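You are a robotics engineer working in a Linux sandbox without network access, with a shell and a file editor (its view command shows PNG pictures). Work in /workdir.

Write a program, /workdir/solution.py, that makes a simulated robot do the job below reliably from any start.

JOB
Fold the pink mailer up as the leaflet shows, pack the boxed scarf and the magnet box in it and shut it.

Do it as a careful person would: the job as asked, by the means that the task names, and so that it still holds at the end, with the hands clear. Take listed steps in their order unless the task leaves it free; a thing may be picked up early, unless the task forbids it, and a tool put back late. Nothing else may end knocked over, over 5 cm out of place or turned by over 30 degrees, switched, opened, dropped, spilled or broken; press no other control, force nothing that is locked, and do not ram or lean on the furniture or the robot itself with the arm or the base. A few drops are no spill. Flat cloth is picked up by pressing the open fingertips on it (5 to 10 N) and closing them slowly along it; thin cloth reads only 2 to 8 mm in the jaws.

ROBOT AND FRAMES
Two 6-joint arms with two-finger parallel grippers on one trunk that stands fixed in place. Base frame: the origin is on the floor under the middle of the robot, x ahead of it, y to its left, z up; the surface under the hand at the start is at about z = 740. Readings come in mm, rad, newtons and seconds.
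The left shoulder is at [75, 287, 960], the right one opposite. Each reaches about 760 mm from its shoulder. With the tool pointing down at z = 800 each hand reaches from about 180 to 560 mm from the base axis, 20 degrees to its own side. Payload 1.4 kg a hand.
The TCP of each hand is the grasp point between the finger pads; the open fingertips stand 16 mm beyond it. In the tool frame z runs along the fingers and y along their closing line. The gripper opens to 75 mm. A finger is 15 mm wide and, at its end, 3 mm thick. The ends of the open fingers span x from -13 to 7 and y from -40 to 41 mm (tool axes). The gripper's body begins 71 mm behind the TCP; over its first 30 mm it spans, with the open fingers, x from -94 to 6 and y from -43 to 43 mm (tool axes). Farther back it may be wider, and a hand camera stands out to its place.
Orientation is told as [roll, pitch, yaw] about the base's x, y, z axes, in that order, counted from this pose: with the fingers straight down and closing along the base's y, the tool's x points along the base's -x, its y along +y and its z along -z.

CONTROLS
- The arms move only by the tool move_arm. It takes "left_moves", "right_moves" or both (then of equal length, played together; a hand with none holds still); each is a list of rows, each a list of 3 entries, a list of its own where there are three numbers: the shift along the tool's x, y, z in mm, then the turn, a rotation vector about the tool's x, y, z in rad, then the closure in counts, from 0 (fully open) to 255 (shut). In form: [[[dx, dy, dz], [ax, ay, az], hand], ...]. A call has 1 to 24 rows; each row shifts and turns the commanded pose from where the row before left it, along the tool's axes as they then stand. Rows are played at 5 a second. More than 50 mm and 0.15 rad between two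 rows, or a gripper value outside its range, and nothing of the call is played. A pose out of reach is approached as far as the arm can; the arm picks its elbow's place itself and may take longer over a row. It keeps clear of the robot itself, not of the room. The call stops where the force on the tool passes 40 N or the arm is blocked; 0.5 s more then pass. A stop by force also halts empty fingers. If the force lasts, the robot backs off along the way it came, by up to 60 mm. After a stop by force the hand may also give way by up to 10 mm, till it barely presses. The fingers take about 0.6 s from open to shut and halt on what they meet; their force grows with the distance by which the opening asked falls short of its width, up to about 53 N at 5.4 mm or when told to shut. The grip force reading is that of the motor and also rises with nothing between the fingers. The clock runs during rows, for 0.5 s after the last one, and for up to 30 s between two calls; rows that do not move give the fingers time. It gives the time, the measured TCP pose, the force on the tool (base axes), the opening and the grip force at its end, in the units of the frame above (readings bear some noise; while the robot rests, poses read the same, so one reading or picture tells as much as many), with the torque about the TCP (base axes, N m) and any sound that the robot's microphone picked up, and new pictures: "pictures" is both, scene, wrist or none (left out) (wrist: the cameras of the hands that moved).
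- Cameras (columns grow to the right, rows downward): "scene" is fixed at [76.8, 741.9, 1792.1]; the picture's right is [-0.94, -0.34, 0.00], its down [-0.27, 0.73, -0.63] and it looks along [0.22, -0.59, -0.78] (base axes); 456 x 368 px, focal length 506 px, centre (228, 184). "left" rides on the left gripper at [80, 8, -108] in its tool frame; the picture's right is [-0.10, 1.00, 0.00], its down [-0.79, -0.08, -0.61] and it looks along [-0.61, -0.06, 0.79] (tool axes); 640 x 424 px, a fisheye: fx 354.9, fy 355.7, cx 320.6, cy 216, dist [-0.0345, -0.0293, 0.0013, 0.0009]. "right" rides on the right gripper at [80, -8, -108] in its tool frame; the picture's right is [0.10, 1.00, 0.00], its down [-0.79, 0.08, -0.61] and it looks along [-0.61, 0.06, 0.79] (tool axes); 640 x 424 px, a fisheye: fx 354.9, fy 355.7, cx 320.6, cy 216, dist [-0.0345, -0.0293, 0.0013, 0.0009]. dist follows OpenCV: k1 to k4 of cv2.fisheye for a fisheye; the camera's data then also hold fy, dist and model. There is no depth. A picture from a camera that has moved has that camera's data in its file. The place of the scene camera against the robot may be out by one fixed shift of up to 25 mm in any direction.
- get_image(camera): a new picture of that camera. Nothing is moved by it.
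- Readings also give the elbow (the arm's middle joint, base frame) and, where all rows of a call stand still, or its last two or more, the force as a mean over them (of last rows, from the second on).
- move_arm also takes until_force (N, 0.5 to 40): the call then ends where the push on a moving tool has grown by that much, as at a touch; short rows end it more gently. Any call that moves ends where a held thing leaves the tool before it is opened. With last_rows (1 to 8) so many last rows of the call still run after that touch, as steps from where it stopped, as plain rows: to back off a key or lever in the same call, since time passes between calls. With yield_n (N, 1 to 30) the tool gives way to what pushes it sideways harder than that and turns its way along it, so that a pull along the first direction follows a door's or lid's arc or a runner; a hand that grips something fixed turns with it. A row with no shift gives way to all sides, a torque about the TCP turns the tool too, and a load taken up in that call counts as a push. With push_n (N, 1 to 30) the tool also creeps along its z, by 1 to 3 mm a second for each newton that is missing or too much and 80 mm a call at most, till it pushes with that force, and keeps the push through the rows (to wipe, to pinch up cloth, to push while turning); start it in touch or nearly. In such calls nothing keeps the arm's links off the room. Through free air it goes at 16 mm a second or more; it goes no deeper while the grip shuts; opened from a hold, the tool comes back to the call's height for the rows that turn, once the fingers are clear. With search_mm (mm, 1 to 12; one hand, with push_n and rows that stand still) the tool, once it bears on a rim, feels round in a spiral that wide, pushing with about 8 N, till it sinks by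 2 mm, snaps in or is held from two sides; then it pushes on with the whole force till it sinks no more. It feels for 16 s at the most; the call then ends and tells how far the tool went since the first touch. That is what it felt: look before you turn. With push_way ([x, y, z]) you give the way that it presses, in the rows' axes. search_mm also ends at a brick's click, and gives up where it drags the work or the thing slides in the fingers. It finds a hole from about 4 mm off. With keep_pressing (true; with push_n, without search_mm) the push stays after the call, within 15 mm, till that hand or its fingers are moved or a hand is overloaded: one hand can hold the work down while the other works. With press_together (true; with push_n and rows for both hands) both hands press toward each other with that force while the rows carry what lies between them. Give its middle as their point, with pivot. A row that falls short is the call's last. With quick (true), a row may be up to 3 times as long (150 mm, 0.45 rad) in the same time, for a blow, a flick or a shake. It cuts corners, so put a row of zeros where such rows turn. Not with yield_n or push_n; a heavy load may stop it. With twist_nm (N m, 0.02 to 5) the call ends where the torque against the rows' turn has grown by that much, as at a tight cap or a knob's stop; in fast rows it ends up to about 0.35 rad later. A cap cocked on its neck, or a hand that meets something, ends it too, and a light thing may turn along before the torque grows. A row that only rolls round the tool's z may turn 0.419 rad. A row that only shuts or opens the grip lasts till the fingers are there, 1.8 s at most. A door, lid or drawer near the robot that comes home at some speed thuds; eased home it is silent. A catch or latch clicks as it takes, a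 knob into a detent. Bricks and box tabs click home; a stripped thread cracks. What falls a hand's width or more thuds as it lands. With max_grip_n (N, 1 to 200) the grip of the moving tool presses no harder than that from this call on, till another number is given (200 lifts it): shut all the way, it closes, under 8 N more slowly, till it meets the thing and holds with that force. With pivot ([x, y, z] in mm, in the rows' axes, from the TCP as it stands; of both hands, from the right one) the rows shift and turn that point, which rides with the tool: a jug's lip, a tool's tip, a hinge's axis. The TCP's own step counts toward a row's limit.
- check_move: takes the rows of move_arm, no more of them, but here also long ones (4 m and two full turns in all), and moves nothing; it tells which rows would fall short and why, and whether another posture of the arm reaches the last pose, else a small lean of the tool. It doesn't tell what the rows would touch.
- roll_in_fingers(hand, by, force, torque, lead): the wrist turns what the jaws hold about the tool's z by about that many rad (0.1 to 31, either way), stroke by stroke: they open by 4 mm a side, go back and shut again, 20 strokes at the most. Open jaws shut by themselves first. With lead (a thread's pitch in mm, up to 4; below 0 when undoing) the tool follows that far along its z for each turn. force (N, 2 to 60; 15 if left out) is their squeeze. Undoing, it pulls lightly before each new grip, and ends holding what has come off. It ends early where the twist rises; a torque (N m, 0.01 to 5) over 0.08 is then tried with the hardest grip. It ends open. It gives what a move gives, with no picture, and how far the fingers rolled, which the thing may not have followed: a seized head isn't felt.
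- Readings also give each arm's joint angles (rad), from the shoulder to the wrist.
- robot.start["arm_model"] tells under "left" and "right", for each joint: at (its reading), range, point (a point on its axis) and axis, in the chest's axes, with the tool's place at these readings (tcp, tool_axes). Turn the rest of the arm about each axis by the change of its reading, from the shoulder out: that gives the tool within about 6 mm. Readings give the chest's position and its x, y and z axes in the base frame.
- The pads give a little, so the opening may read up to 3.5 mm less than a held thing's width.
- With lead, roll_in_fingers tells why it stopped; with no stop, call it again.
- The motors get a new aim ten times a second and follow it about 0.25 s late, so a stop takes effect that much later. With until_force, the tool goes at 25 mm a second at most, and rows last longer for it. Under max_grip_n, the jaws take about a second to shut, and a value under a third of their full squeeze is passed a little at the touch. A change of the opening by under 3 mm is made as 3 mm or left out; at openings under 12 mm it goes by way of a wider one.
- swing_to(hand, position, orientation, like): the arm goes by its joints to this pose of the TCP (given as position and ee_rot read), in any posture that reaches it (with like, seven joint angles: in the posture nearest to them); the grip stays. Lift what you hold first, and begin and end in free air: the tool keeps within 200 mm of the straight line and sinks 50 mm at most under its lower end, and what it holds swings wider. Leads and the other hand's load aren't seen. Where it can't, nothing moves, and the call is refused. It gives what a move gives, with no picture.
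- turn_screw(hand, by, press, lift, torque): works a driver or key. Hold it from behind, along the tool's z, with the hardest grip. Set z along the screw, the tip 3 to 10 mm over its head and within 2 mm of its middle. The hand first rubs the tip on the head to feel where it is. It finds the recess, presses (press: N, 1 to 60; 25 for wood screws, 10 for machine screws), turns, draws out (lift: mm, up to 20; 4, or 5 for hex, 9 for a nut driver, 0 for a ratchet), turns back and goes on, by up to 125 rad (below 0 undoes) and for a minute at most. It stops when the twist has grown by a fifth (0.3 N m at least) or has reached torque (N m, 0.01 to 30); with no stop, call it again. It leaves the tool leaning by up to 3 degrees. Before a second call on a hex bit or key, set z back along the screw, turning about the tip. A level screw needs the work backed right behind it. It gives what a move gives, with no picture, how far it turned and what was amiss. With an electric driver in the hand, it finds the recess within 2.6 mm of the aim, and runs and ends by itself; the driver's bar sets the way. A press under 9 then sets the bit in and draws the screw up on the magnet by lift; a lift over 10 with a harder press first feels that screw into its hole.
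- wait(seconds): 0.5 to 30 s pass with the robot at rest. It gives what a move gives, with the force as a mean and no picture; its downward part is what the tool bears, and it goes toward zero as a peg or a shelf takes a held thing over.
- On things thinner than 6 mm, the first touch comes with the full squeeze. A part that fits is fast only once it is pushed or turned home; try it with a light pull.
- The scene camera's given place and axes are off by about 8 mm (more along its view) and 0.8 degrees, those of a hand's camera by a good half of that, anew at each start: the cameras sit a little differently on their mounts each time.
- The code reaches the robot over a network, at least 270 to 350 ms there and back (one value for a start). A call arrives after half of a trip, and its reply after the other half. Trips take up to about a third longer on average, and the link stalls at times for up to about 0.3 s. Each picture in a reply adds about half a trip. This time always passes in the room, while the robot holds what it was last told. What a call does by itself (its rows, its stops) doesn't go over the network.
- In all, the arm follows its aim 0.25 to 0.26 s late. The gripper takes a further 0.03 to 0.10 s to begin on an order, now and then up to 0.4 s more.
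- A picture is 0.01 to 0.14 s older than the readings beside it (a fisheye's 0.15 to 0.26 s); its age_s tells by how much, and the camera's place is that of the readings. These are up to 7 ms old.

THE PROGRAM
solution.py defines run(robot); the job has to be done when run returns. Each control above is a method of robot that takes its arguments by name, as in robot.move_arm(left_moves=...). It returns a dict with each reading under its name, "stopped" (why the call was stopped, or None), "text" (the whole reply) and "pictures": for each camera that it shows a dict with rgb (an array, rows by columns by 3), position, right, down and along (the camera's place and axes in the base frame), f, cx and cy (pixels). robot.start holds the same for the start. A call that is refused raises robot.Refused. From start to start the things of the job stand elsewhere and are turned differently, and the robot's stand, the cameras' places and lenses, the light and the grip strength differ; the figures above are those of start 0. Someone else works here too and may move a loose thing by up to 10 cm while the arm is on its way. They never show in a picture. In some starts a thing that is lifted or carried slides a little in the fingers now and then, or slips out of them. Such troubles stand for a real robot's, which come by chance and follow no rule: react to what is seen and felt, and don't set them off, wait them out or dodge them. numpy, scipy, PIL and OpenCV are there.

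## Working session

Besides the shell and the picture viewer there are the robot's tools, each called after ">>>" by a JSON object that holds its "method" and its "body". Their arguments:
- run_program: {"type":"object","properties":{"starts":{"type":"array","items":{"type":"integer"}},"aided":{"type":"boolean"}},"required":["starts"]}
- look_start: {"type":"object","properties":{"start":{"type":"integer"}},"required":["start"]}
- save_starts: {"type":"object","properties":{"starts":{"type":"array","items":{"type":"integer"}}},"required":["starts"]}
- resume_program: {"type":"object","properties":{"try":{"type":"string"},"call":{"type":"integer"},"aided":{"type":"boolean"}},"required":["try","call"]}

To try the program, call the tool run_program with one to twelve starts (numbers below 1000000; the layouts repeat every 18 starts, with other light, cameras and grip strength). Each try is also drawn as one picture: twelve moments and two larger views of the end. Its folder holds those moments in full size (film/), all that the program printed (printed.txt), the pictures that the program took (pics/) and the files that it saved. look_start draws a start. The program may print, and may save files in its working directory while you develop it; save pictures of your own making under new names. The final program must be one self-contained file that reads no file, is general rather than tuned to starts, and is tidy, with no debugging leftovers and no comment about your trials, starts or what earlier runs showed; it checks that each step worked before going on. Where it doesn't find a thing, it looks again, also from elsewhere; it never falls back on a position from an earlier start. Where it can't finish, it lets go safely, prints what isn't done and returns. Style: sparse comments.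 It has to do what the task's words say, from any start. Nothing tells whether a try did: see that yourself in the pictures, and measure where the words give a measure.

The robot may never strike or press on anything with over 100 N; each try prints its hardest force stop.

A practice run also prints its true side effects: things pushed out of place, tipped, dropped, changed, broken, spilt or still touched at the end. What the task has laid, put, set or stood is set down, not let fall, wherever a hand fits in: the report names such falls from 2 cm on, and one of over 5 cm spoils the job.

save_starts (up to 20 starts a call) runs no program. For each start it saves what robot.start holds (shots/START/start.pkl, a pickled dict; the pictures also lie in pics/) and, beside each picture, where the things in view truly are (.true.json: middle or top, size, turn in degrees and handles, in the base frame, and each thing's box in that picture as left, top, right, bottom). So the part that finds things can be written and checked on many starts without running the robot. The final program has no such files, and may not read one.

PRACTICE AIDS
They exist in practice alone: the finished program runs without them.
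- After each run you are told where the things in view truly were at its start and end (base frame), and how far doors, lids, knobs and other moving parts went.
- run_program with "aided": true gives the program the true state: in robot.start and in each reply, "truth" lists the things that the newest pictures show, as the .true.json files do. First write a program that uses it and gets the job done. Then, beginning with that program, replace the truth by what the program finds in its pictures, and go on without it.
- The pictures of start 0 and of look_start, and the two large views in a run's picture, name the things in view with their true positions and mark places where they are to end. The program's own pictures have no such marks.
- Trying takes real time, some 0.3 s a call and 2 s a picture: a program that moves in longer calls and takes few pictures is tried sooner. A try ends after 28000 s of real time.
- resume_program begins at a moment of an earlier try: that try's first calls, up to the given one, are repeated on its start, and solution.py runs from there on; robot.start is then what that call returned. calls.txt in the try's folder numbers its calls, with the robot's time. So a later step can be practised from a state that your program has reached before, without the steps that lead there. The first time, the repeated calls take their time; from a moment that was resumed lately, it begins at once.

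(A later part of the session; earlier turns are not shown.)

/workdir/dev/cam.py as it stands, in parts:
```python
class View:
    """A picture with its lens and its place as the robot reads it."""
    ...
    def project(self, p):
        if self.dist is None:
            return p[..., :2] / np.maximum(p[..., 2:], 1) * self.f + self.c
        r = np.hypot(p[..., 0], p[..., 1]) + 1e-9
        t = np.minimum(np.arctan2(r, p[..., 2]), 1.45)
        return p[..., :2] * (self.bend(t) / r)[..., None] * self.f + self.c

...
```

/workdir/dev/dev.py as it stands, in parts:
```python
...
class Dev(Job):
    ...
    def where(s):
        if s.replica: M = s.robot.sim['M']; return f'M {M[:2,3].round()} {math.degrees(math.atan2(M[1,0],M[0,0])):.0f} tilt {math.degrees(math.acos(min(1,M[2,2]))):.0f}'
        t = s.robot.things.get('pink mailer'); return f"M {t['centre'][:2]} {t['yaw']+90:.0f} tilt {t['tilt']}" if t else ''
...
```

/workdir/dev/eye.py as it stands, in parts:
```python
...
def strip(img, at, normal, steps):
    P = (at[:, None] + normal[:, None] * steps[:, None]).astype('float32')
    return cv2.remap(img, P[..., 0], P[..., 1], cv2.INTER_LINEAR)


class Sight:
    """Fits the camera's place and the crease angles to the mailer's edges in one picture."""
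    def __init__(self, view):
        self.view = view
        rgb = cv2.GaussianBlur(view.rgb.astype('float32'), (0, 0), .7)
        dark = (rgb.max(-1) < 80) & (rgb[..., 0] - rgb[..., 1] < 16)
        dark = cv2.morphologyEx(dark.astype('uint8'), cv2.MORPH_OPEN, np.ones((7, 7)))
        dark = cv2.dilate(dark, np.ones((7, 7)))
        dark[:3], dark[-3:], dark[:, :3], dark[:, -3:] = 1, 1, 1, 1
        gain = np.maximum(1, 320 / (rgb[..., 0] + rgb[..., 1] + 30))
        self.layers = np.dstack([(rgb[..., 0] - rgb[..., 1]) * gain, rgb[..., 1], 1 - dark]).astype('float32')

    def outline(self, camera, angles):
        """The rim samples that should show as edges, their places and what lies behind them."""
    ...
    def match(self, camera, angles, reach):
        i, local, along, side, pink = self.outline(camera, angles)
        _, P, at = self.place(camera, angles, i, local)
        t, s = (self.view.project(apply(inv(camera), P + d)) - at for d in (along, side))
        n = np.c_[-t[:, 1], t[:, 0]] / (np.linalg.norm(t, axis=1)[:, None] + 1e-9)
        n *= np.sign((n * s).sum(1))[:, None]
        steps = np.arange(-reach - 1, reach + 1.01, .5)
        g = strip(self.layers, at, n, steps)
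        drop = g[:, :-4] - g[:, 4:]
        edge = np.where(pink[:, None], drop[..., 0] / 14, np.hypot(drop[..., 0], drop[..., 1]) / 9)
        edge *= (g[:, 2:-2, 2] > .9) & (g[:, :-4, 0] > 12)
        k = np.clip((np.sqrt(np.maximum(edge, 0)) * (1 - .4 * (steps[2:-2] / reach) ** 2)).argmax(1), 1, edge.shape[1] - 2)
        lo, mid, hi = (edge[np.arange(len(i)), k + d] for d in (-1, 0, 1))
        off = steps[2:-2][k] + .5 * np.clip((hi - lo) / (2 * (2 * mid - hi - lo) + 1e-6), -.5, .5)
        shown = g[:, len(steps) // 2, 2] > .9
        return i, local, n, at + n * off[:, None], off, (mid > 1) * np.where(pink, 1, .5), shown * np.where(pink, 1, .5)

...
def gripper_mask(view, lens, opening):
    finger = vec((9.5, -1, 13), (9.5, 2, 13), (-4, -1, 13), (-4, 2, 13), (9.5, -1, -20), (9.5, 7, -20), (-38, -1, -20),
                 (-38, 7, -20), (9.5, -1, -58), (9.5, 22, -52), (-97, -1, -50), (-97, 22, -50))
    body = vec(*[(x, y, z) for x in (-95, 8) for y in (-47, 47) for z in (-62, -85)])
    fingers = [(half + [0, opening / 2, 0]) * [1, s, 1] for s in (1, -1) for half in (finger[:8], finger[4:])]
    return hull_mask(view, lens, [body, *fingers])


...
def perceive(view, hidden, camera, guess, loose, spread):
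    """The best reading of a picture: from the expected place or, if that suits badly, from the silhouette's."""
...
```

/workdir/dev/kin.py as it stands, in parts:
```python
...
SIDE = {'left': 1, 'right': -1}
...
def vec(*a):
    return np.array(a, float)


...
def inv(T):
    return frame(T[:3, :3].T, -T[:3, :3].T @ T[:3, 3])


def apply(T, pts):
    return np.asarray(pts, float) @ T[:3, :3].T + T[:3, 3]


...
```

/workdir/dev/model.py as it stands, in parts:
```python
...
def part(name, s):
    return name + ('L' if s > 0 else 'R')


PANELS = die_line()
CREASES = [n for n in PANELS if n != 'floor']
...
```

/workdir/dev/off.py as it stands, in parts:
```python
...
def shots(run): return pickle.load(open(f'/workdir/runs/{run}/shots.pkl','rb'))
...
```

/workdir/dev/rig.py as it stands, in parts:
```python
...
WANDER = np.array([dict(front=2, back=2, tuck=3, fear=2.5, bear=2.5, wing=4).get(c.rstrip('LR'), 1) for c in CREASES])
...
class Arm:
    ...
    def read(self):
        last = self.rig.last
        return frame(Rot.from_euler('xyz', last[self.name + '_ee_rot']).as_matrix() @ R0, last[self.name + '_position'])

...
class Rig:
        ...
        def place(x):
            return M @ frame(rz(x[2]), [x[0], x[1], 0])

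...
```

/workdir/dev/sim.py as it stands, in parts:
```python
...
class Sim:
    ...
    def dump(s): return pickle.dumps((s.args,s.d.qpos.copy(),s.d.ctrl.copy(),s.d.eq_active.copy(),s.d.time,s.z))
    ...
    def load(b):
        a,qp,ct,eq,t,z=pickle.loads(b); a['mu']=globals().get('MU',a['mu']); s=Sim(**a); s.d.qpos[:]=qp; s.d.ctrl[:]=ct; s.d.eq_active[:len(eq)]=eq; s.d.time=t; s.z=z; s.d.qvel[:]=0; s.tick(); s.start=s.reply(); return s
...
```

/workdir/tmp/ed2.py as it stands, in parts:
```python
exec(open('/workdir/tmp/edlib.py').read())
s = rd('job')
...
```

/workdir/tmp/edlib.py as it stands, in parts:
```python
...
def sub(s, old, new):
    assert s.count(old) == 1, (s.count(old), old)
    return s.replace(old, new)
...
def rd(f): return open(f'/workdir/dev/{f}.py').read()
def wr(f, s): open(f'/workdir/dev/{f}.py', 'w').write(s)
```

```bash
cd /workdir && cat dev/dev.py dev/x9.py dev/x10.py dev/off.py dev/pics.py tmp/edlib.py tmp/t7.py tmp/nf.py; cat dev/model.py dev/cam.py
```

```text
# ---- development only: truth, logs, resume, replica
import pickle, sys, glob, traceback, os
np.set_printoptions(precision=1, suppress=True, linewidth=170)
TN = {'front wall': 'front', 'back wall': 'back', 'lid': 'lid', 'tuck flap': 'tuck'}
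for _a, _b in (('left', 'L'), ('right', 'R')):
    TN.update({_a + ' ' + k: v + _b for k, v in (('front ear', 'fear'), ('back ear', 'bear'), ('outer wall', 'outer'), ('wall top', 'top'), ('inner wall', 'inner'), ('lid wing', 'wing'))})
IDS = {(385, 270): 0, (508, 365): 1, (441, 331): 2, (455, 356): 3, (388, 288): 4, (502, 302): 5, (438, 378): 6, (431, 229): 7, (367, 272): 8, (460, 415): 9, (496, 217): 10, (449, 257): 11, (518, 343): 12, (505, 341): 13, (527, 293): 14, (498, 335): 15, (524, 275): 16, (457, 341): 17}
def start_id(robot):
    for t in robot.start.get('truth', []):
        if t['name'] == 'boxed scarf': return IDS.get((int(t['centre'][0]), int(t['centre'][1])))
def brief(a): return ' '.join(f'{k}{v:.0f}' for k, v in a.items() if abs(v) > 1.5)
def overlay(view, camera, angles, k=2):
    im = cv2.resize(view.rgb[..., ::-1], None, fx=k, fy=k, interpolation=cv2.INTER_CUBIC); S = Sight(view)
    i, local, _, _, pink = S.outline(camera, angles); at = S.place(camera, angles, i, local)[2]
    for p, c in zip((at + .5) * k - .5, pink): cv2.circle(im, (int(p[0] * 16), int(p[1] * 16)), 20, (255, 0, 0) if c else (0, 120, 255), -1, cv2.LINE_AA, 4)
    return im
class Tap:
    def __init__(s, robot): s.r = robot; s.start = robot.start; s.n = 0; s.Refused = robot.Refused; s.truth = {}; s.things = {}; s.eat(robot.start)
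    def eat(s, r):
        if 'sim' in r: s.truth = dict(r['sim']['ang']); s.sim = r['sim']
        for t in r.get('truth', []):
            if 'now' in t: s.truth[TN[t['name'][12:]]] = t['now']
            else: s.things[t['name']] = t
    def __getattr__(s, name):
        f = getattr(s.r, name)
        if not callable(f): return f
        def call(**kw):
            r = f(**kw); s.n += 1; s.eat(r)
            for l in r['text'].split('\n'):
                if l and not l.startswith(('clock', 'left_', 'right_', 'chest', 'left joints', 'right joints', 'stops so far')) and name != 'get_image': print('   !', s.n, l[:200])
            return r
        return call
class Dev(Job):
    AIDED = True
    def __init__(s, robot):
        s.replica = 'sim' in robot.start
        super().__init__(Tap(robot)); s.shots = []; s.states = []; s.id = start_id(robot); s.done = None; s.rng = np.random.default_rng(1)
        if not s.replica and robot.start['clock'] > 0:
            for f in sorted(glob.glob('/workdir/runs/*/states.pkl'))[::-1]:
                hit = [z for z in pickle.load(open(f, 'rb')) if abs(z['clock'] - robot.start['clock']) < .11 and np.allclose(z['pos'], robot.start['left_position'] + robot.start['right_position'], atol=.6)]
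                if hit: s.restore(hit[-1]); print('resumed', f, s.done); break
            else: raise SystemExit('no state')
    def state(s, name):
        return dict(done=name, lead=s.arms.index(s.lead), n=s.robot.n, id=s.id, truth=dict(s.robot.truth), things=s.robot.things, clock=s.last['clock'], pos=s.last['left_position'] + s.last['right_position'],
                    rig=pickle.dumps({k: v for k, v in s.__dict__.items() if k in s.KEEP}), arms=pickle.dumps([{k: v for k, v in a.__dict__.items() if k != 'rig'} for a in s.arms]))
    KEEP = ('bias', 'drift', 'mailer', 'angles', 'heard', 'spread', 'first')
    def restore(s, z):
        s.__dict__.update(pickle.loads(z['rig'])); s.done, s.robot.n, s.id = z['done'], z['n'], z['id']; s.robot.truth = {**z['truth'], **s.robot.truth}; s.robot.things = {**z['things'], **s.robot.things}
        for a, d in zip(s.arms, pickle.loads(z['arms'])): a.__dict__.update(d)
        s.lead = s.arms[z['lead'] if 'lead' in z else s.first]
        s.done = dict(s_survey='survey', s_back='back_wall', s_front='front_wall', s_ears1='first_ears', s_seat='second_side', s_pack='pack_magnets', s_tuck='fold_flaps').get(s.done, s.done)
    def mark(s, name):
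        s.last = s.robot.wait(seconds=.5); z = s.state(name); print(f'=== {name} call {s.robot.n} t {s.last["clock"]:.0f}', brief(s.robot.truth or s.angles))
        if s.replica:
            z['sim'] = s.robot.r.dump(); print('   hits', ' '.join(f'{k}={v[0]:.0f}@{v[1]}' for k, v in s.robot.r.hits.items())); s.robot.r.hits.clear(); z['frame'] = len(s.robot.r.film or []); print('   frame', z['frame'])
        s.states.append(z)
    def save(s):
        if not s.replica: pickle.dump(s.states, open('states.pkl', 'wb')); pickle.dump(s.shots, open('shots.pkl', 'wb'))
    def true_mailer(s):
        if s.replica: M = s.robot.sim['M']; return frame(rz(math.degrees(math.atan2(M[1, 0], M[0, 0]))), [*M[:2, 3], 740])
        if 'pink mailer' not in s.robot.things: return s.mailer
        t = s.robot.things['pink mailer']; return frame(rz(t['yaw'] + 90), [*t['centre'][:2], 740])
    def where(s):
        if s.replica: M = s.robot.sim['M']; return f'M {M[:2,3].round()} {math.degrees(math.atan2(M[1,0],M[0,0])):.0f} tilt {math.degrees(math.acos(min(1,M[2,2]))):.0f}'
        t = s.robot.things.get('pink mailer'); return f"M {t['centre'][:2]} {t['yaw']+90:.0f} tilt {t['tilt']}" if t else ''
    def note(s, arm, text='', pic=True):
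        if pic and not s.replica:
            r = s.robot.get_image(camera=arm.name); s.shots.append(dict(n=s.robot.n, arm=arm.name, pic=r['pictures'][arm.name], camera=inv(s.mailer) @ arm.in_base() @ arm.lens, lens=arm.lens, truth=dict(s.robot.truth), note=text, things=dict(s.robot.things)))
        print(f' {s.robot.n}' + (f' f{len(s.robot.r.film)}' if s.replica else ''), f'{arm.name[0]} {text} tip', arm.tip(), 'o', arm.opening, 'g', round(s.last.get(arm.name + '_grip_force')), 'F', s.last[arm.name + '_contact_force'], brief(s.robot.truth), s.where())
    def gap(s, arm, g):
        a, d = np.degrees(np.linalg.norm(rv(g[:3, :3]))), np.linalg.norm(g[:3, 3])
        if a > 2.58 or d > 10: print(f' {s.robot.n} {arm.name[0]} gap {a:.1f} {d:.1f} RESYNC')
    def true_item(s, name):
        if s.replica: M = s.robot.sim['items'][name]; return frame(rz(math.degrees(math.atan2(M[1, 0], M[0, 0]))), M[:3, 3]), math.degrees(math.acos(min(1, M[2, 2])))
        t = s.robot.things.get(name, dict(yaw=0, centre=(0, 0, 0), tilt=0)); return frame(rz(t['yaw']), t['centre']), t['tilt']
    def find(s, arm, name, around, reach, hidden_ends=0):
        if s.replica:
            s.last = s.robot.wait(seconds=.5); sim = s.robot.sim; V = arm.in_base() @ inv(sim['hand'][arm.name]) @ sim['items'][name]
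            U = frame(rz(math.degrees(math.atan2(V[1, 0], V[0, 0]))), V[:3, 3] + UP * ITEMS[name][2] / 2)
            if np.linalg.norm(U[:2, 3] - around[:2]) > reach: U = None
        else:
            U = super().find(arm, name, around, reach, hidden_ends); camera = arm.in_base() @ arm.lens
            s.shots.append(dict(n=s.robot.n, arm=arm.name, pic=s.pic, base=camera, lens=arm.lens, opening=arm.opening, item=name, around=around, reach=reach, U=U, q=0, things=dict(s.robot.things), truth=dict(s.robot.truth), camera=inv(s.mailer) @ camera))
        T, tilt = s.true_item(name); yaw = lambda U: round(math.degrees(math.atan2(U[1, 0], U[0, 0])) % 180)
        print(f' {s.robot.n} {arm.name[0]} find {name}', *(('NONE',) if U is None else (apply(inv(s.mailer), U[:3, 3]), yaw(inv(s.mailer) @ U))), 'true', apply(inv(s.true_mailer()), T[:3, 3]), yaw(inv(s.true_mailer()) @ T), 'tilt', round(tilt))
        return U

    def withdraw(s):
        print('=== WITHDRAW', s.robot.n, brief(s.robot.truth), s.where()); super().withdraw()
    def attempt(s, name, step):
        def logged():
            try: step()
            except Exception as e: print('=== RAISED', repr(e), [f.name for f in traceback.extract_tb(e.__traceback__)][1:]); raise
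        return super().attempt(name, logged)

    def locate(s):
        if s.replica: s.mailer = s.true_mailer()
        else: super().locate()
        print('locate', s.mailer[:2, 3], round(math.degrees(math.asin(s.mailer[1, 0]))), s.where())

    def calibrate(s):
        if s.replica:
            s.go({a: [pose((-30, 110, 110), 10, 15, 180)] for a in s.arms}, still=1)
            for a in s.arms: s.look(a)
        else: super().calibrate()

    def picture(s, arm):
        r = s.robot.get_image(camera=arm.name); s.pic = r['pictures'][arm.name]
        s.fresh = {TN[t['name'][12:]]: t['now'] for t in r.get('truth', []) if 'now' in t}
        return View(s.pic)
    def look(s, arm, *mishaps):
        before = arm.tip(); text = ''
        if s.replica:
            s.last = s.robot.wait(seconds=.5); sim = s.robot.sim; s.angles.update(sim['ang']); found = True
            U = inv(s.true_mailer()) @ sim['hand'][arm.name] @ frame(rm(s.rng.normal(size=3) * .003), s.rng.normal(size=3) * .5); s.fuse(arm, U)
        else:
            z = dict(arm=arm.name, camera=inv(s.mailer) @ arm.in_base() @ arm.lens, lens=arm.lens, prior=dict(s.angles), spread=dict(s.spread), drift=s.drift, mishaps=mishaps, opening=arm.opening, by=[f.name for f in traceback.extract_stack()[-4:-1]], mailer=s.mailer, base=arm.in_base() @ arm.lens)
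            found = super().look(arm, *mishaps); r = s.fit
            z.update(n=s.robot.n, pic=s.pic, truth=dict(s.robot.truth), fresh=s.fresh, things=dict(s.robot.things), fit=r, found=found); s.shots.append(z)
            text = f"{r['hits'].sum():.0f}/{r['shown'].sum():.0f}" + ('' if found else ' NOTFOUND')
            bad = {k: v for k, v in s.fresh.items() if abs(v - s.angles[k]) > 5}
            if bad: text += ' WRONG ' + ' '.join(f'{k}{s.angles[k]:.0f}/{v:.0f}' for k, v in bad.items())
            if s.AIDED and s.fresh and s.done in s.LATE and (not found or any(abs(v - s.angles[k]) > 12 for k, v in bad.items())):
                s.angles.update(s.fresh); text += ' FALLBACK'
        print(f' {s.robot.n} {arm.name[0]} look', text, 'tip', arm.tip(), 'moved', arm.tip() - before, brief(s.robot.truth or s.angles), s.where(), '' if s.replica else f'est {s.mailer[:2, 3].round()} {math.degrees(math.asin(s.mailer[1, 0])):.0f}')
        return found
    LATE = ()
def harness(robot, body, cls=Dev):
    keep = sys.stdout; sys.stdout = open('out.txt', 'w', buffering=1); job = None
    try: job = cls(robot); body(job)
    except BaseException: traceback.print_exc(file=sys.stdout, limit=-4); print(traceback.format_exc()[-300:], file=keep)
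    finally:
        if job: job.save()
        sys.stdout.close(); sys.stdout = keep

def body(j, until=None):
    steps = j.steps(); names = [f.__name__ for f in steps.values()]
    for name, f in list(steps.items())[names.index(j.done) + 1 if j.done else 0:]:
        if not j.attempt(name, f): print('=== GAVE UP', name); break
        if j.replica and f.__name__ == 'front_wall': preset(j, 83, front=88); preset(j, 83, back=74); preset(j, lid=0)
        j.mark(f.__name__)
        if f.__name__ == until: break
def run(robot): harness(robot, body)
exec(open('/workdir/dev/x9.py').read().replace('def run(robot)', 'def run0(robot)'))
def run(robot):
    def b(j):
        names = [f.__name__ for f in STEPS]; f = STEPS[names.index(j.done) + 1]; f(j); j.mark(f.__name__)
    harness(robot, b)
# offline: load the program's parts without the replica
for _f in ('kin','cam','model','eye','rig','job','dev'): exec(compile(open(f'/workdir/dev/{_f}.py').read(),_f,'exec'))
def shots(run): return pickle.load(open(f'/workdir/runs/{run}/shots.pkl','rb'))
def grid(ims,cols,out='/workdir/tmp/a.png'):
    ims=list(ims)
    while len(ims)%cols and len(ims)>cols: ims.append(ims[0]*0)
    cv2.imwrite(out,np.vstack([np.hstack(ims[i:i+cols]) for i in range(0,len(ims),cols)]))
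def label(im,t): im=np.ascontiguousarray(im); cv2.putText(im,str(t),(4,16),0,.55,(0,255,255),2); return im
# python dev/pics.py run "[n,...]" [overlay]: sheet of saved shots
import sys
exec(open('/workdir/dev/off.py').read())
Z=pickle.load(open(f'/workdir/runs/{sys.argv[1]}/shots.pkl','rb')); want=eval(sys.argv[2]); ims=[]
for z in Z:
    if z['n'] in want:
        im=np.ascontiguousarray(z['pic']['rgb'][...,::-1])
        if len(sys.argv)>3 and 'fit' in z: im=cv2.resize(overlay(View(z['pic']),z['fit']['camera'],z['fit']['angles']),(640,424),interpolation=cv2.INTER_AREA)
        cv2.putText(im,f"{z['n']} {z['arm']} {z.get('note','')[:20]}",(5,20),0,.7,(0,255,255),2); ims.append(cv2.resize(im,(480,318),interpolation=cv2.INTER_AREA))
while len(ims)%3: ims.append(ims[0]*0)
cv2.imwrite('/workdir/tmp/a.png',np.vstack([np.hstack(ims[i:i+3]) for i in range(0,len(ims),3)]))
import re
def sub(s, old, new):
    assert s.count(old) == 1, (s.count(old), old)
    return s.replace(old, new)
def method(s, name, new):
    m = re.search(r'    def ' + name + r'\(.*?(?=\n    def |\n\n\n|\Z)', s, re.S)
    assert m, name
    return s[:m.start()] + new.strip('\n') + '\n' + s[m.end():] if new else s[:m.start()] + s[m.end() + 1:]
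def rd(f): return open(f'/workdir/dev/{f}.py').read()
def wr(f, s): open(f'/workdir/dev/{f}.py', 'w').write(s)
exec(open('/workdir/dev/off.py').read())
for r in sorted(glob.glob('/workdir/runs/043_*'))+sorted(glob.glob('/workdir/runs/039_*')):
    S=shots(r.split('/')[-1]); out=[]
    for k,z in enumerate(S):
        if z.get('by',[''])[-1] in ('carry','place') and 43<z['opening']<56:
            name='boxed scarf' if z['opening']>50 else 'magnet box'; t=z['things']; s=1 if z['arm']=='left' else -1
            M=frame(rz(t['pink mailer']['yaw']+90),[*t['pink mailer']['centre'][:2],740]); tip=apply(z['fit']['camera']@inv(z['lens']),TIP)
            out.append(f"{name[:5]} {(apply(inv(M),vec(*t[name]['centre']))-tip)*[1,s,1]} tilt {t[name]['tilt']} {z['fit']['hits'].sum():.0f}/{z['fit']['shown'].sum():.0f}")
    print(r[-11:],' | '.join(out))
import sys
exec(open('/workdir/dev/off.py').read())
import collections
D=collections.defaultdict(list)
for r in sorted(sum([glob.glob('/workdir/runs/'+g) for g in sys.argv[1:]],[])):
    for z in shots(r.split('/')[-1]):
        if 'found' in z: D[z['by'][-1]].append((z['fit']['hits'].sum()/z['fit']['shown'].sum(),z['found'],r.split('/')[-1].replace('_start','/'),z['n']))
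for k,v in D.items():
    v.sort(); print(f'{k:12} n{len(v):3} med {np.median([t[0] for t in v]):.2f} notfound {sum(not t[1] for t in v)} |',' '.join(f'{t[0]:.2f}@{t[2]}:{t[3]}' for t in v[:3]))


# The mailer's die line in its own frame: origin under the middle of the floor panel, x toward the lid.
CARD = 2.7
TABLE = 740.0
WALL_X, WALL_Y, WALL_H, TOP_W, INNER_H = 54.0, 88.0, 61.3, 7.0, 58.4
EAR_Y, WING_Y, LID_L, TUCK_L = 85.3, 77.5, 104.4, 54.3


def die_line():
    """name: (parent, point on the crease, crease axis, outline); a third number 1 starts a cut edge."""
    notch = [(-114.3 + 10.5 * math.sin(a), -10.5 * math.cos(a), 1) for a in np.linspace(0, math.pi, 7)]
    corner = [(259, 71.6, 1), (266.5, 67.3, 1), (272, 61, 1), (274, 55, 1)]
    panels = {
        'floor': (None, (0, 0), (1, 0), [(-54, -88, 0), (54, -88, 0), (54, 88, 0), (-54, 88, 0)]),
        'front': ('floor', (-54, 0), (0, 1),
                  [(-54, -85.3, 0), (-54, 85.3, 0), (-114.3, 85.3, 1)] + notch[::-1] + [(-114.3, -85.3, 0)]),
        'back': ('floor', (54, 0), (0, -1), [(54, -85.3, 0), (115.3, -85.3, 0), (115.3, 85.3, 0), (54, 85.3, 0)]),
        'lid': ('back', (115.3, 0), (0, -1), [(115.3, -77.5, 0), (219.7, -77.5, 0), (219.7, 77.5, 0), (115.3, 77.5, 0)]),
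        'tuck': ('lid', (219.7, 0), (0, -1),
                 [(219.7, -72.3, 1)] + [(x, -y, c) for x, y, c in corner] + corner[::-1] + [(219.7, 72.3, 0)])}
    half = {
        'fear': ('front', 85.3, [(-57, 85.3, 1), (-57, 130.5, 1), (-61, 134.5, 1), (-96.5, 134.5, 1), (-110.8, 110, 1),
                                 (-112.5, 85.3, 0)]),
        'bear': ('back', 85.3, [(57, 85.3, 1), (57, 130.5, 1), (61, 134.5, 1), (97.2, 134.5, 1), (111.3, 110, 1),
                                (112.8, 85.3, 0)]),
        'outer': ('floor', 88, [(-55.3, 88, 1), (-55.3, 149.3, 0), (55.3, 149.3, 1), (55.3, 88, 0)]),
        'top': ('outer', 149.3, [(-51.4, 149.3, 1), (-51.1, 156.3, 0), (51.1, 156.3, 1), (51.4, 149.3, 0)]),
        'inner': ('top', 156.3, [(-51.1, 156.3, 1), (-48.3, 214.7, 1), (-39, 214.7, 0), (-17, 214.7, 1), (17, 214.7, 0),
                                 (39, 214.7, 1), (48.3, 214.7, 1), (51.1, 156.3, 0)]),
        'wing': ('lid', 77.5, [(117.3, 77.5, 0), (119.7, 88.3, 1), (125.2, 98.6, 1), (136, 110.5, 1), (149.4, 121, 1),
                               (161.8, 128.7, 1), (194.5, 128.7, 1), (212.6, 77.5, 0)])}
    for s in (1, -1):
        for name, (parent, y, outline) in half.items():
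            panels[part(name, s)] = (part(parent, s) if parent in half else parent, (0, s * y), (s, 0),
                                     [(a, s * b, c) for a, b, c in outline])
    return panels


def part(name, s):
    return name + ('L' if s > 0 else 'R')


PANELS = die_line()
CREASES = [n for n in PANELS if n != 'floor']


def fold(angles):
    """Each panel's move from the flat blank to these crease angles (degrees)."""
    out = {'floor': np.eye(4)}
    for name in CREASES:
        parent, at, axis, _ = PANELS[name]
        R, p = rm(vec(*axis, 0) * math.radians(angles.get(name, 0))), vec(*at, CARD / 2)
        out[name] = out[parent] @ frame(R, p - R @ p)
    return out


class View:
    """A picture with its lens and its place as the robot reads it."""

    def __init__(self, pic):
        self.rgb = np.asarray(pic['rgb'])
        self.f = vec(pic['f'], pic.get('fy', pic['f']))
        self.c = vec(pic['cx'], pic['cy'])
        self.dist = pic.get('dist') if pic.get('model') == 'fisheye' else None
        u, _, vt = np.linalg.svd(np.c_[pic['right'], pic['down'], pic['along']])
        self.pose = frame(u @ vt, pic['position'])

    def bend(self, t):
        k, u = self.dist, t * t
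        return t * (1 + u * (k[0] + u * (k[1] + u * (k[2] + u * k[3]))))

    def project(self, p):
        if self.dist is None:
            return p[..., :2] / np.maximum(p[..., 2:], 1) * self.f + self.c
        r = np.hypot(p[..., 0], p[..., 1]) + 1e-9
        t = np.minimum(np.arctan2(r, p[..., 2]), 1.45)
        return p[..., :2] * (self.bend(t) / r)[..., None] * self.f + self.c

    def rays(self, px):
        m = (np.asarray(px, float) - self.c) / self.f
        if self.dist is None:
            d = np.concatenate([m, np.ones_like(m[..., :1])], -1)
            return d / np.linalg.norm(d, axis=-1, keepdims=True)
        r = np.hypot(m[..., 0], m[..., 1]) + 1e-9
        grid = np.linspace(0, 1.45, 600)
        t = np.interp(r, self.bend(grid), grid)
        return np.concatenate([m * (np.sin(t) / r)[..., None], np.cos(t)[..., None]], -1)
```

```bash
cd /workdir && ls runs | tail -14 && grep -n "look" runs/043_start32/out.txt | cut -c1-170 | head -30
```

```text
041_start1
042_start1
043_start20
043_start22
043_start23
043_start24
043_start25
043_start26
043_start29
043_start30
043_start32
043_start33
043_start34
043_start35
2: 10 l look 274/382 tip [-22.1 112.5 109.7] moved [10.   1.1 -1.5]  M [481.0, -30.0] 0 tilt 0 est [490. -27.] 2
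3: 11 r look 275/384 tip [-16.1 108.1 109.3] moved [15.4 -3.9 -0.9]  M [481.0, -30.0] 0 tilt 0 est [487. -28.] 1
4: 13 l look 270/313 tip [ 58.1 183.4  21.9] moved [-2.3 -4.9  3.6]  M [481.0, -30.0] 0 tilt 0 est [490. -27.] 0
5: 16 r look 258/324 tip [ 61.7 184.5  22.7] moved [ 0.1 -5.5  3.7]  M [481.0, -30.0] 0 tilt 0 est [492. -31.] 1
6: 26 l look 294/388 tip [ 70.1 203.5  67.3] moved [ 6.  -5.6  0.4]  M [381.0, -27.0] -3 tilt 0 est [397. -22.] -2
7: 27 r look 218/399 tip [ 83.8 205.9  69.3] moved [ 3.1 -7.4  0.4]  M [381.0, -27.0] -3 tilt 0 est [397. -28.] -2
9: 31 r look 147/358 NOTFOUND tip [-9.9 42.9 20.8] moved [0. 0. 0.]  M [381.0, -27.0] -3 tilt 0 est [397. -28.] -2
13: 40 l look 179/360 tip [  1.8 185.7 120.9] moved [ 1.9 -5.6  1.3]  M [381.0, -27.0] -3 tilt 0 est [397. -19.] -2
14: 43 r look 194/386 tip [  2.7 183.1 116.4] moved [ 3.  -8.3 -3.2]  M [381.0, -27.0] -3 tilt 0 est [395. -25.] -2
15: 47 r look 138/312 NOTFOUND tip [-10.8  42.4  21.2] moved [0. 0. 0.]  M [381.0, -27.0] -3 tilt 0 est [395. -25.] -2
19: 56 l look 160/381 NOTFOUND tip [ -0.8 193.1 119.3] moved [0. 0. 0.]  M [381.0, -27.0] -3 tilt 0 est [395. -25.] -2
20: 58 l look 144/422 NOTFOUND tip [-37.8 212.4 167.8] moved [0. 0. 0.]  M [381.0, -27.0] -3 tilt 0 est [395. -25.] -2
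22: 63 l look 94/432 NOTFOUND tip [-72.3 148.9 190.8] moved [0. 0. 0.]  M [381.0, -27.0] -3 tilt 0 est [379. -28.] -1
```

```bash
cd /workdir && python dev/pics.py 043_start32 "[10,13,26,27,31,40,47,56,63]" && echo ok
```

```text
ok
```

View /workdir/tmp/a.png

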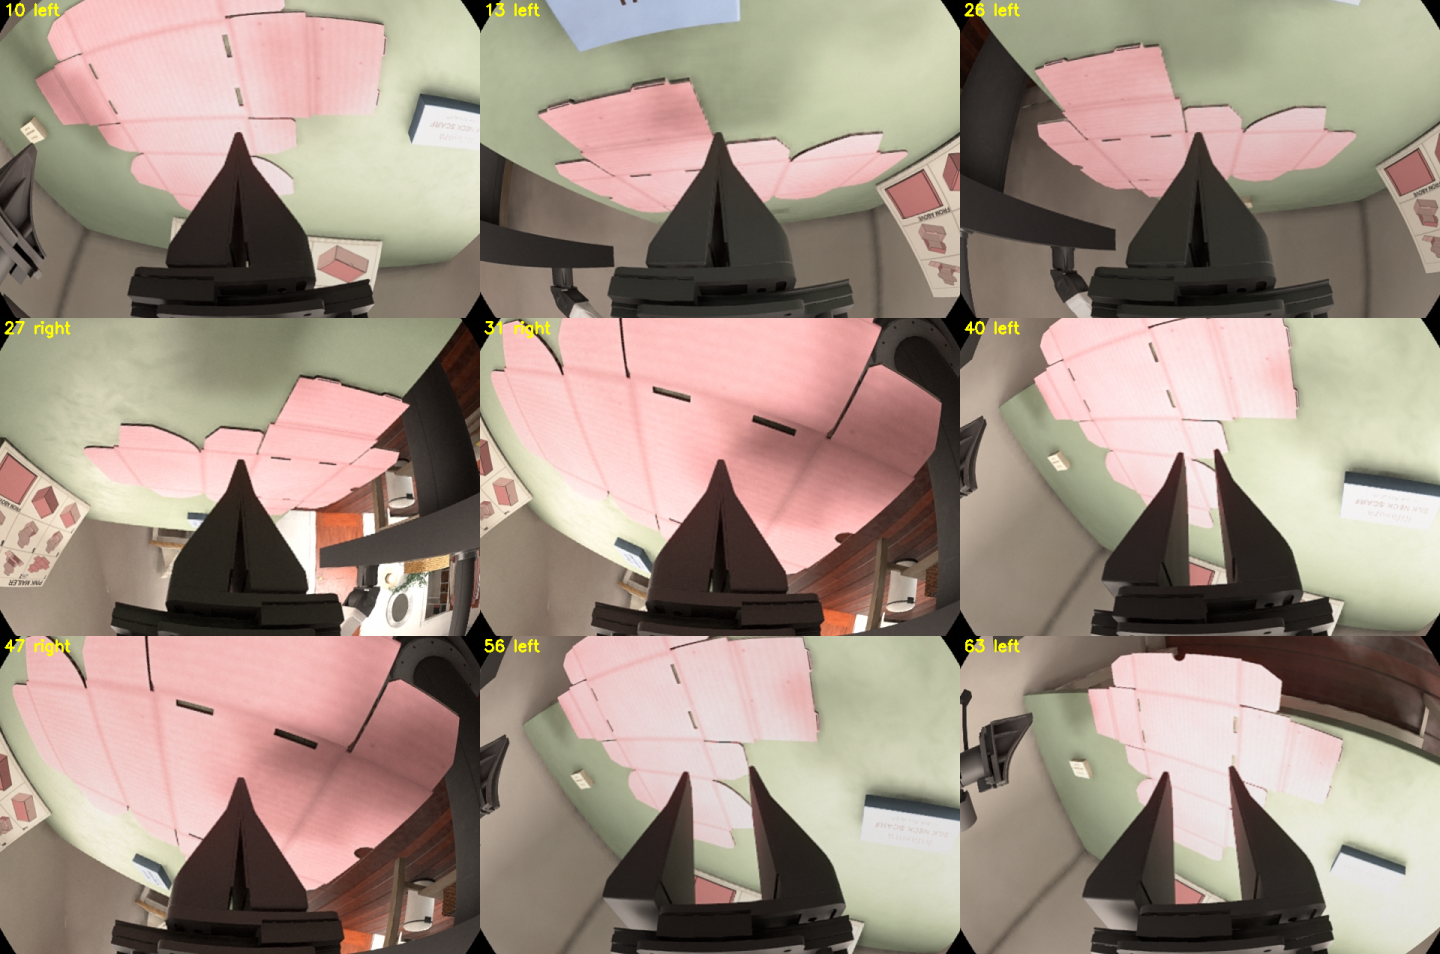

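```bash
cd /workdir && cat > tmp/e1.py <<'EOF'
exec(open('/workdir/dev/off.py').read())
out={}
for r in sorted(glob.glob('/workdir/runs/043_*'))+sorted(glob.glob('/workdir/runs/039_*')):
    name=r.split('/')[-1]; G=[];PK=[];N=[]
    S=[z for z in shots(name) if 'fit' in z]
    if len(S)>30: S=S[::3]
    for z in S:
        v=View(z['pic']); s=Sight(v); cam,ang=z['fit']['camera'],z['fit']['angles']
        if any(abs(t-dict(zip(CREASES,ang))[k])>6 for k,t in z['fresh'].items()): continue
        i,local,al,side,pink=s.outline(cam,ang); _,P,at=s.place(cam,ang,i,local)
        t,sd=(v.project(apply(inv(cam),P+d))-at for d in (al,side))
        n=np.c_[-t[:,1],t[:,0]]/(np.linalg.norm(t,axis=1)[:,None]+1e-9); n*=np.sign((n*sd).sum(1))[:,None]
        rgb=cv2.GaussianBlur(v.rgb.astype('float32'),(0,0),.7)
        g=strip(np.dstack([rgb,s.layers[...,2]]).astype('float32'),at,n,np.arange(-13,13.01,.5))
        G.append(g.astype('float16'));PK.append(pink);N.append(np.full(len(i),z['n']))
    if G: out[name]=(np.concatenate(G),np.concatenate(PK),np.concatenate(N))
pickle.dump(out,open('/workdir/tmp/strips.pkl','wb'))
for k,(g,pk,n) in out.items():
    ok=pk&(g[:,26,3]>.9); a=g[ok][:,20,:3].astype(float); b=g[ok][:,34,:3].astype(float)
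    print(k,len(a),'in',np.percentile(a,10,axis=0).round(),np.median(a,0).round(),np.percentile(a,90,axis=0).round(),'out',np.median(b,0).round(),'r-g p5',np.percentile(a[:,0]-a[:,1],5).round())
EOF
time python tmp/e1.py
```

```text
043_start20 3444 in [85. 56. 56.] [152. 108. 110.] [227. 170. 172.] out [124. 123. 109.] r-g p5 22.0
043_start22 4166 in [83. 55. 56.] [152. 107. 109.] [208. 151. 155.] out [119. 118. 104.] r-g p5 22.0
043_start23 4367 in [94. 64. 64.] [192. 140. 143.] [254. 212. 214.] out [150. 147. 130.] r-g p5 21.0
043_start24 3355 in [105.  67.  66.] [186. 129. 132.] [254. 210. 212.] out [162. 152. 136.] r-g p5 23.0
043_start25 2106 in [85. 57. 62.] [155. 108. 122.] [213. 157. 172.] out [119. 118. 109.] r-g p5 24.0
043_start26 3751 in [97. 64. 61.] [192. 138. 134.] [254. 200. 197.] out [159. 151. 131.] r-g p5 23.0
043_start29 3226 in [85. 54. 55.] [189. 130. 133.] [254. 193. 198.] out [145. 139. 124.] r-g p5 22.0
043_start30 3527 in [98. 67. 61.] [196. 136. 129.] [248. 193. 186.] out [158. 147. 123.] r-g p5 19.0
043_start32 3307 in [187. 140. 136.] [242. 193. 190.] [254. 223. 221.] out [177. 172. 148.] r-g p5 18.0
043_start33 2905 in [109.  72.  74.] [192. 140. 143.] [247. 198. 202.] out [146. 145. 128.] r-g p5 26.0
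043_start34 4228 in [87. 58. 62.] [155. 108. 115.] [223. 167. 175.] out [130. 129. 119.] r-g p5 25.0
043_start35 4461 in [82. 51. 51.] [157. 108. 108.] [234. 170. 170.] out [137. 128. 113.] r-g p5 23.0
039_start0 3717 in [96. 61. 59.] [176. 123. 124.] [235. 177. 179.] out [142. 138. 120.] r-g p5 22.0
039_start1 2882 in [89. 57. 59.] [165. 119. 123.] [230. 173. 180.] out [132. 127. 116.] r-g p5 24.0
039_start10 3717 in [81. 54. 55.] [160. 112. 116.] [237. 182. 187.] out [130. 131. 116.] r-g p5 22.0
039_start12 2587 in [99. 60. 58.] [225. 154. 151.] [254. 204. 202.] out [157. 141. 117.] r-g p5 22.0
039_start13 3885 in [81. 54. 58.] [133.  95. 100.] [188. 142. 147.] out [111. 112. 101.] r-g p5 21.0
039_start16 2154 in [113.  74.  75.] [184. 134. 134.] [230. 168. 167.] out [128. 129. 110.] r-g p5 30.0
039_start2 3619 in [88. 56. 59.] [165. 113. 118.] [230. 166. 174.] out [131. 125. 115.] r-g p5 24.0
039_start3 4582 in [83. 57. 63.] [170. 125. 140.] [247. 193. 213.] out [143. 139. 137.] r-g p5 21.0
039_start7 1843 in [91. 58. 53.] [194. 134. 127.] [253. 185. 177.] out [144. 136. 112.] r-g p5 25.0
039_start9 2795 in [80. 52. 50.] [134.  94.  95.] [208. 155. 156.] out [123. 118. 105.] r-g p5 20.0
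real	0m12.502s
user	0m11.102s
sys	0m0.865s
```

```bash
cd /workdir && cat > tmp/e2.py <<'EOF'
import pickle,numpy as np
D=pickle.load(open('/workdir/tmp/strips.pkl','rb'))
st=np.arange(-13,13.01,.5)
def cur(g,pk):
    r,gg,b,v=np.moveaxis(g,-1,0); L=(r-gg)*np.maximum(1,320/(r+gg+30))
    d0=L[:,:-4]-L[:,4:]; d1=gg[:,:-4]-gg[:,4:]
    return np.where(pk[:,None],d0/14,np.hypot(d0,d1)/9)*(v[:,2:-2]>.9)*(L[:,:-4]>12)
def mk(k1=.5,t=200,kb=0,cap=9,kg=0,gate=12):
  def f(g,pk):
    r,gg,b,v=np.moveaxis(g,-1,0); L=(r-gg+kb*np.minimum(b-gg,0))*np.minimum(cap,np.maximum(1,320/(r+gg+30)))+k1*(gg-t).clip(0)*(r>245)*(b>gg-8)
    d0=L[:,:-4]-L[:,4:]; d1=gg[:,:-4]-gg[:,4:]
    return np.where(pk[:,None],d0/14+kg*d1.clip(0),np.hypot(d0,d1)/9)*(v[:,2:-2]>.9)*(L[:,:-4]>gate)
  return f
def ev(f):
    row=[]
    for k,(g,pk,n) in D.items():
        g=g.astype('float32'); e=f(g,pk); s=st[2:-2]; ok=g[:,26,3]>.9; w=np.where(pk,1,.5)*ok
        res=[]
        for reach,c in ((3,0),(10,0),(3,-6),(3,6)):
            m=abs(s-c)<=reach; E=e[:,m]; j=(np.sqrt(E.clip(0))*(1-.4*((s[m]-c)/reach)**2)).argmax(1)
            res.append((w*(E[np.arange(len(E)),j]>1)*(abs(s[m][j]-c)<1.3)).sum()/w.sum())
        row.append(res)
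    row=np.array(row); return f'mean {row.mean(0).round(3)} s32 {row[8].round(2)} s29 {row[6].round(2)} min {row[:,0].min():.2f}'
print('cur',ev(cur))
for kw in (dict(k1=0),dict(k1=.5),dict(k1=.8,t=190),dict(k1=.5,kb=1),dict(k1=.5,kb=2),dict(k1=.5,kb=.5),dict(k1=.5,kg=.01),dict(k1=.5,kg=.02),dict(k1=.5,kg=.03),dict(k1=.5,kb=1,kg=.02),dict(k1=0,kb=0,kg=.02,gate=5),dict(k1=0,kb=1,kg=.02,gate=5),dict(k1=0,kb=0,kg=.04,gate=5)):
    print(kw,ev(mk(**kw)))
EOF
python tmp/e2.py
```

```text
cur mean [0.83  0.782 0.01  0.032] s32 [0.63 0.59 0.01 0.02] s29 [0.82 0.77 0.01 0.03] min 0.63
{'k1': 0} mean [0.83  0.782 0.01  0.032] s32 [0.63 0.59 0.01 0.02] s29 [0.82 0.77 0.01 0.03] min 0.63
{'k1': 0.5} mean [0.837 0.788 0.01  0.033] s32 [0.71 0.65 0.01 0.02] s29 [0.82 0.77 0.02 0.04] min 0.71
{'k1': 0.8, 't': 190} mean [0.838 0.785 0.011 0.033] s32 [0.72 0.65 0.02 0.02] s29 [0.82 0.75 0.02 0.04] min 0.72
{'k1': 0.5, 'kb': 1} mean [0.851 0.803 0.01  0.031] s32 [0.77 0.72 0.01 0.02] s29 [0.83 0.77 0.02 0.04] min 0.77
{'k1': 0.5, 'kb': 2} mean [0.85  0.802 0.011 0.029] s32 [0.75 0.7  0.01 0.02] s29 [0.83 0.77 0.02 0.03] min 0.75
{'k1': 0.5, 'kb': 0.5} mean [0.848 0.8   0.01  0.032] s32 [0.77 0.71 0.01 0.02] s29 [0.82 0.77 0.02 0.04] min 0.77
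{'k1': 0.5, 'kg': 0.01} mean [0.86  0.803 0.011 0.033] s32 [0.78 0.7  0.01 0.02] s29 [0.84 0.78 0.02 0.04] min 0.78
{'k1': 0.5, 'kg': 0.02} mean [0.873 0.807 0.011 0.034] s32 [0.81 0.69 0.01 0.02] s29 [0.85 0.78 0.02 0.04] min 0.81
{'k1': 0.5, 'kg': 0.03} mean [0.88  0.804 0.012 0.035] s32 [0.8  0.68 0.01 0.02] s29 [0.86 0.78 0.02 0.04] min 0.80
{'k1': 0.5, 'kb': 1, 'kg': 0.02} mean [0.882 0.82  0.012 0.031] s32 [0.84 0.74 0.01 0.02] s29 [0.86 0.8  0.02 0.04] min 0.84
{'k1': 0, 'kb': 0, 'kg': 0.02, 'gate': 5} mean [0.867 0.802 0.011 0.036] s32 [0.74 0.63 0.01 0.02] s29 [0.85 0.78 0.02 0.04] min 0.74
{'k1': 0, 'kb': 1, 'kg': 0.02, 'gate': 5} mean [0.883 0.821 0.012 0.033] s32 [0.86 0.76 0.01 0.02] s29 [0.86 0.8  0.02 0.04] min 0.85
{'k1': 0, 'kb': 0, 'kg': 0.04, 'gate': 5} mean [0.879 0.792 0.013 0.041] s32 [0.73 0.64 0.01 0.02] s29 [0.87 0.77 0.02 0.05] min 0.73
```

```bash
cd /workdir && cp dev/eye.py tmp/eye_043.py && cp dev/job.py tmp/job_043.py && cp dev/rig.py tmp/rig_043.py && cat > tmp/e3.py <<'EOF'
import sys,os
os.environ['OMP_NUM_THREADS']=os.environ['OPENBLAS_NUM_THREADS']='1'
exec(open('/workdir/dev/off.py').read()); cv2.setNumThreads(1)
if sys.argv[1]!='new': exec(open(sys.argv[1]).read())
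res=[]
for r in sorted(glob.glob('/workdir/runs/043_*')):
    name=r.split('/')[-1]; S=[z for z in shots(name) if 'fit' in z and z['by'][-1]!='carry']
    if len(S)>30: S=S[int(sys.argv[3])::int(sys.argv[4])]
    for z in S:
        v=View(z['pic']); spread=vec(*z['spread'].values()); spread=np.minimum(np.hypot(spread,WANDER),np.maximum(spread,4*WANDER))
        s=SIDE[z['arm']]; hid=gripper_mask(v,z['lens'],z['opening'])
        gs=[{**z['prior'],**{(c if c in PANELS else part(c,s)):a for c,a in m.items()}} for m in ({},*z['mishaps'])]
        f=max((perceive(v,hid,z['camera'],vec(*g.values()),max(z['drift'],5 if z['n']>12 else 15),spread) for g in gs),key=lambda f:f['score'])
        A=dict(zip(CREASES,f['angles']))
        res.append(dict(run=name,n=z['n'],by=z['by'][-1],ratio=f['hits'].sum()/f['shown'].sum(),err={k:A[k]-t for k,t in z['fresh'].items()},cam=f['camera'],old=z['fit']['camera']))
pickle.dump(res,open(sys.argv[2],'wb'))
EOF
python - <<'EOF'
exec(open('/workdir/tmp/edlib.py').read())
s=rd('eye')
s=sub(s,"""        gain = np.maximum(1, 320 / (rgb[..., 0] + rgb[..., 1] + 30))
        self.layers = np.dstack([(rgb[..., 0] - rgb[..., 1]) * gain, rgb[..., 1], 1 - dark]).astype('float32')
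""","""        r, g, b = np.moveaxis(rgb, -1, 0)
        pinkness = (r - g + np.minimum(b - g, 0)) * np.maximum(1, 320 / (r + g + 30))
        self.layers = np.dstack([pinkness, g, 1 - dark]).astype('float32')
""")
s=sub(s,"""        edge = np.where(pink[:, None], drop[..., 0] / 14, np.hypot(drop[..., 0], drop[..., 1]) / 9)
        edge *= (g[:, 2:-2, 2] > .9) & (g[:, :-4, 0] > 12)
""","""        edge = np.where(pink[:, None], drop[..., 0] / 14 + drop[..., 1].clip(0) / 50, np.hypot(drop[..., 0], drop[..., 1]) / 9)
        edge *= (g[:, 2:-2, 2] > .9) & (g[:, :-4, 0] > 5)
""")
wr('eye',s)
EOF
(time python tmp/e3.py new tmp/r_new.pkl 0 2) 2>&1 | tail -4 & (python tmp/e3.py tmp/eye_043.py tmp/r_old.pkl 0 2) ; wait
cat > tmp/e4.py <<'EOF'
import pickle,sys,numpy as np,collections
R={f:pickle.load(open(f,'rb')) for f in sys.argv[1:]}
for f,res in R.items():
    e=np.array([abs(v) for r in res for v in r['err'].values()]); q=np.array([r['ratio'] for r in res])
    print(f,len(res),'ratio',np.percentile(q,[0,1,5,50]).round(2),'err',e.mean().round(3),[(t,int((e>t).sum())) for t in (3,5,8,12,20)],'of',len(e))
a,b=list(R.values())[:2]
for x,y in zip(a,b):
    d=np.linalg.norm(x['cam'][:3,3]-y['cam'][:3,3]); bad={k:(round(v),round(y['err'][k])) for k,v in x['err'].items() if abs(abs(v)-abs(y['err'][k]))>5}
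    if d>3 or bad: print(x['run'][-2:],x['n'],x['by'],f"{x['ratio']:.2f} {y['ratio']:.2f} d{d:.0f}",bad)
EOF
python tmp/e4.py tmp/r_old.pkl tmp/r_new.pkl
```

```text
real	4m0.511s
user	3m55.561s
sys	0m0.617s
tmp/r_old.pkl 459 ratio [0.22 0.42 0.66 0.84] err 1.471 [(3, 664), (5, 394), (8, 129), (12, 40), (20, 19)] of 5535
tmp/r_new.pkl 459 ratio [0.37 0.62 0.72 0.89] err 1.425 [(3, 639), (5, 381), (8, 132), (12, 38), (20, 19)] of 5535
23 89 push_blank 0.53 0.77 d3 {}
24 29 pry 0.87 0.95 d4 {}
25 125 push_blank 0.80 0.84 d4 {}
25 573 inspect 0.71 0.73 d6 {}
29 495 inspect 0.72 0.74 d4 {}
29 506 start_wing 0.31 0.66 d51 {'wingL': (-36, 0)}
29 543 take_wall 0.44 0.41 d8 {'wingL': (0, 7)}
29 576 inspect 0.56 0.46 d32 {'outerL': (-9, -2), 'fearL': (11, -2), 'bearL': (-8, 2)}
29 591 inspect 0.85 0.78 d3 {'innerR': (-11, -2)}
29 706 inspect 0.78 0.78 d5 {}
30 26 push_blank 0.66 0.94 d3 {}
30 542 tuck_in 0.74 0.86 d4 {}
32 11 see 0.72 0.97 d3 {}
32 27 push_blank 0.55 0.90 d4 {}
32 40 inspect 0.50 0.92 d4 {}
32 56 inspect 0.42 0.90 d5 {'bearL': (-7, 0)}
32 58 inspect 0.34 0.86 d6 {'fearR': (-11, -1)}
32 63 inspect 0.22 0.77 d7 {'bearR': (8, 0)}
34 75 push_blank 0.47 0.54 d3 {}
34 86 push_blank 0.46 0.72 d9 {}
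34 276 raise_side 0.89 0.90 d0 {'bearL': (5, 10)}
35 45 pry 0.90 0.94 d3 {}
```

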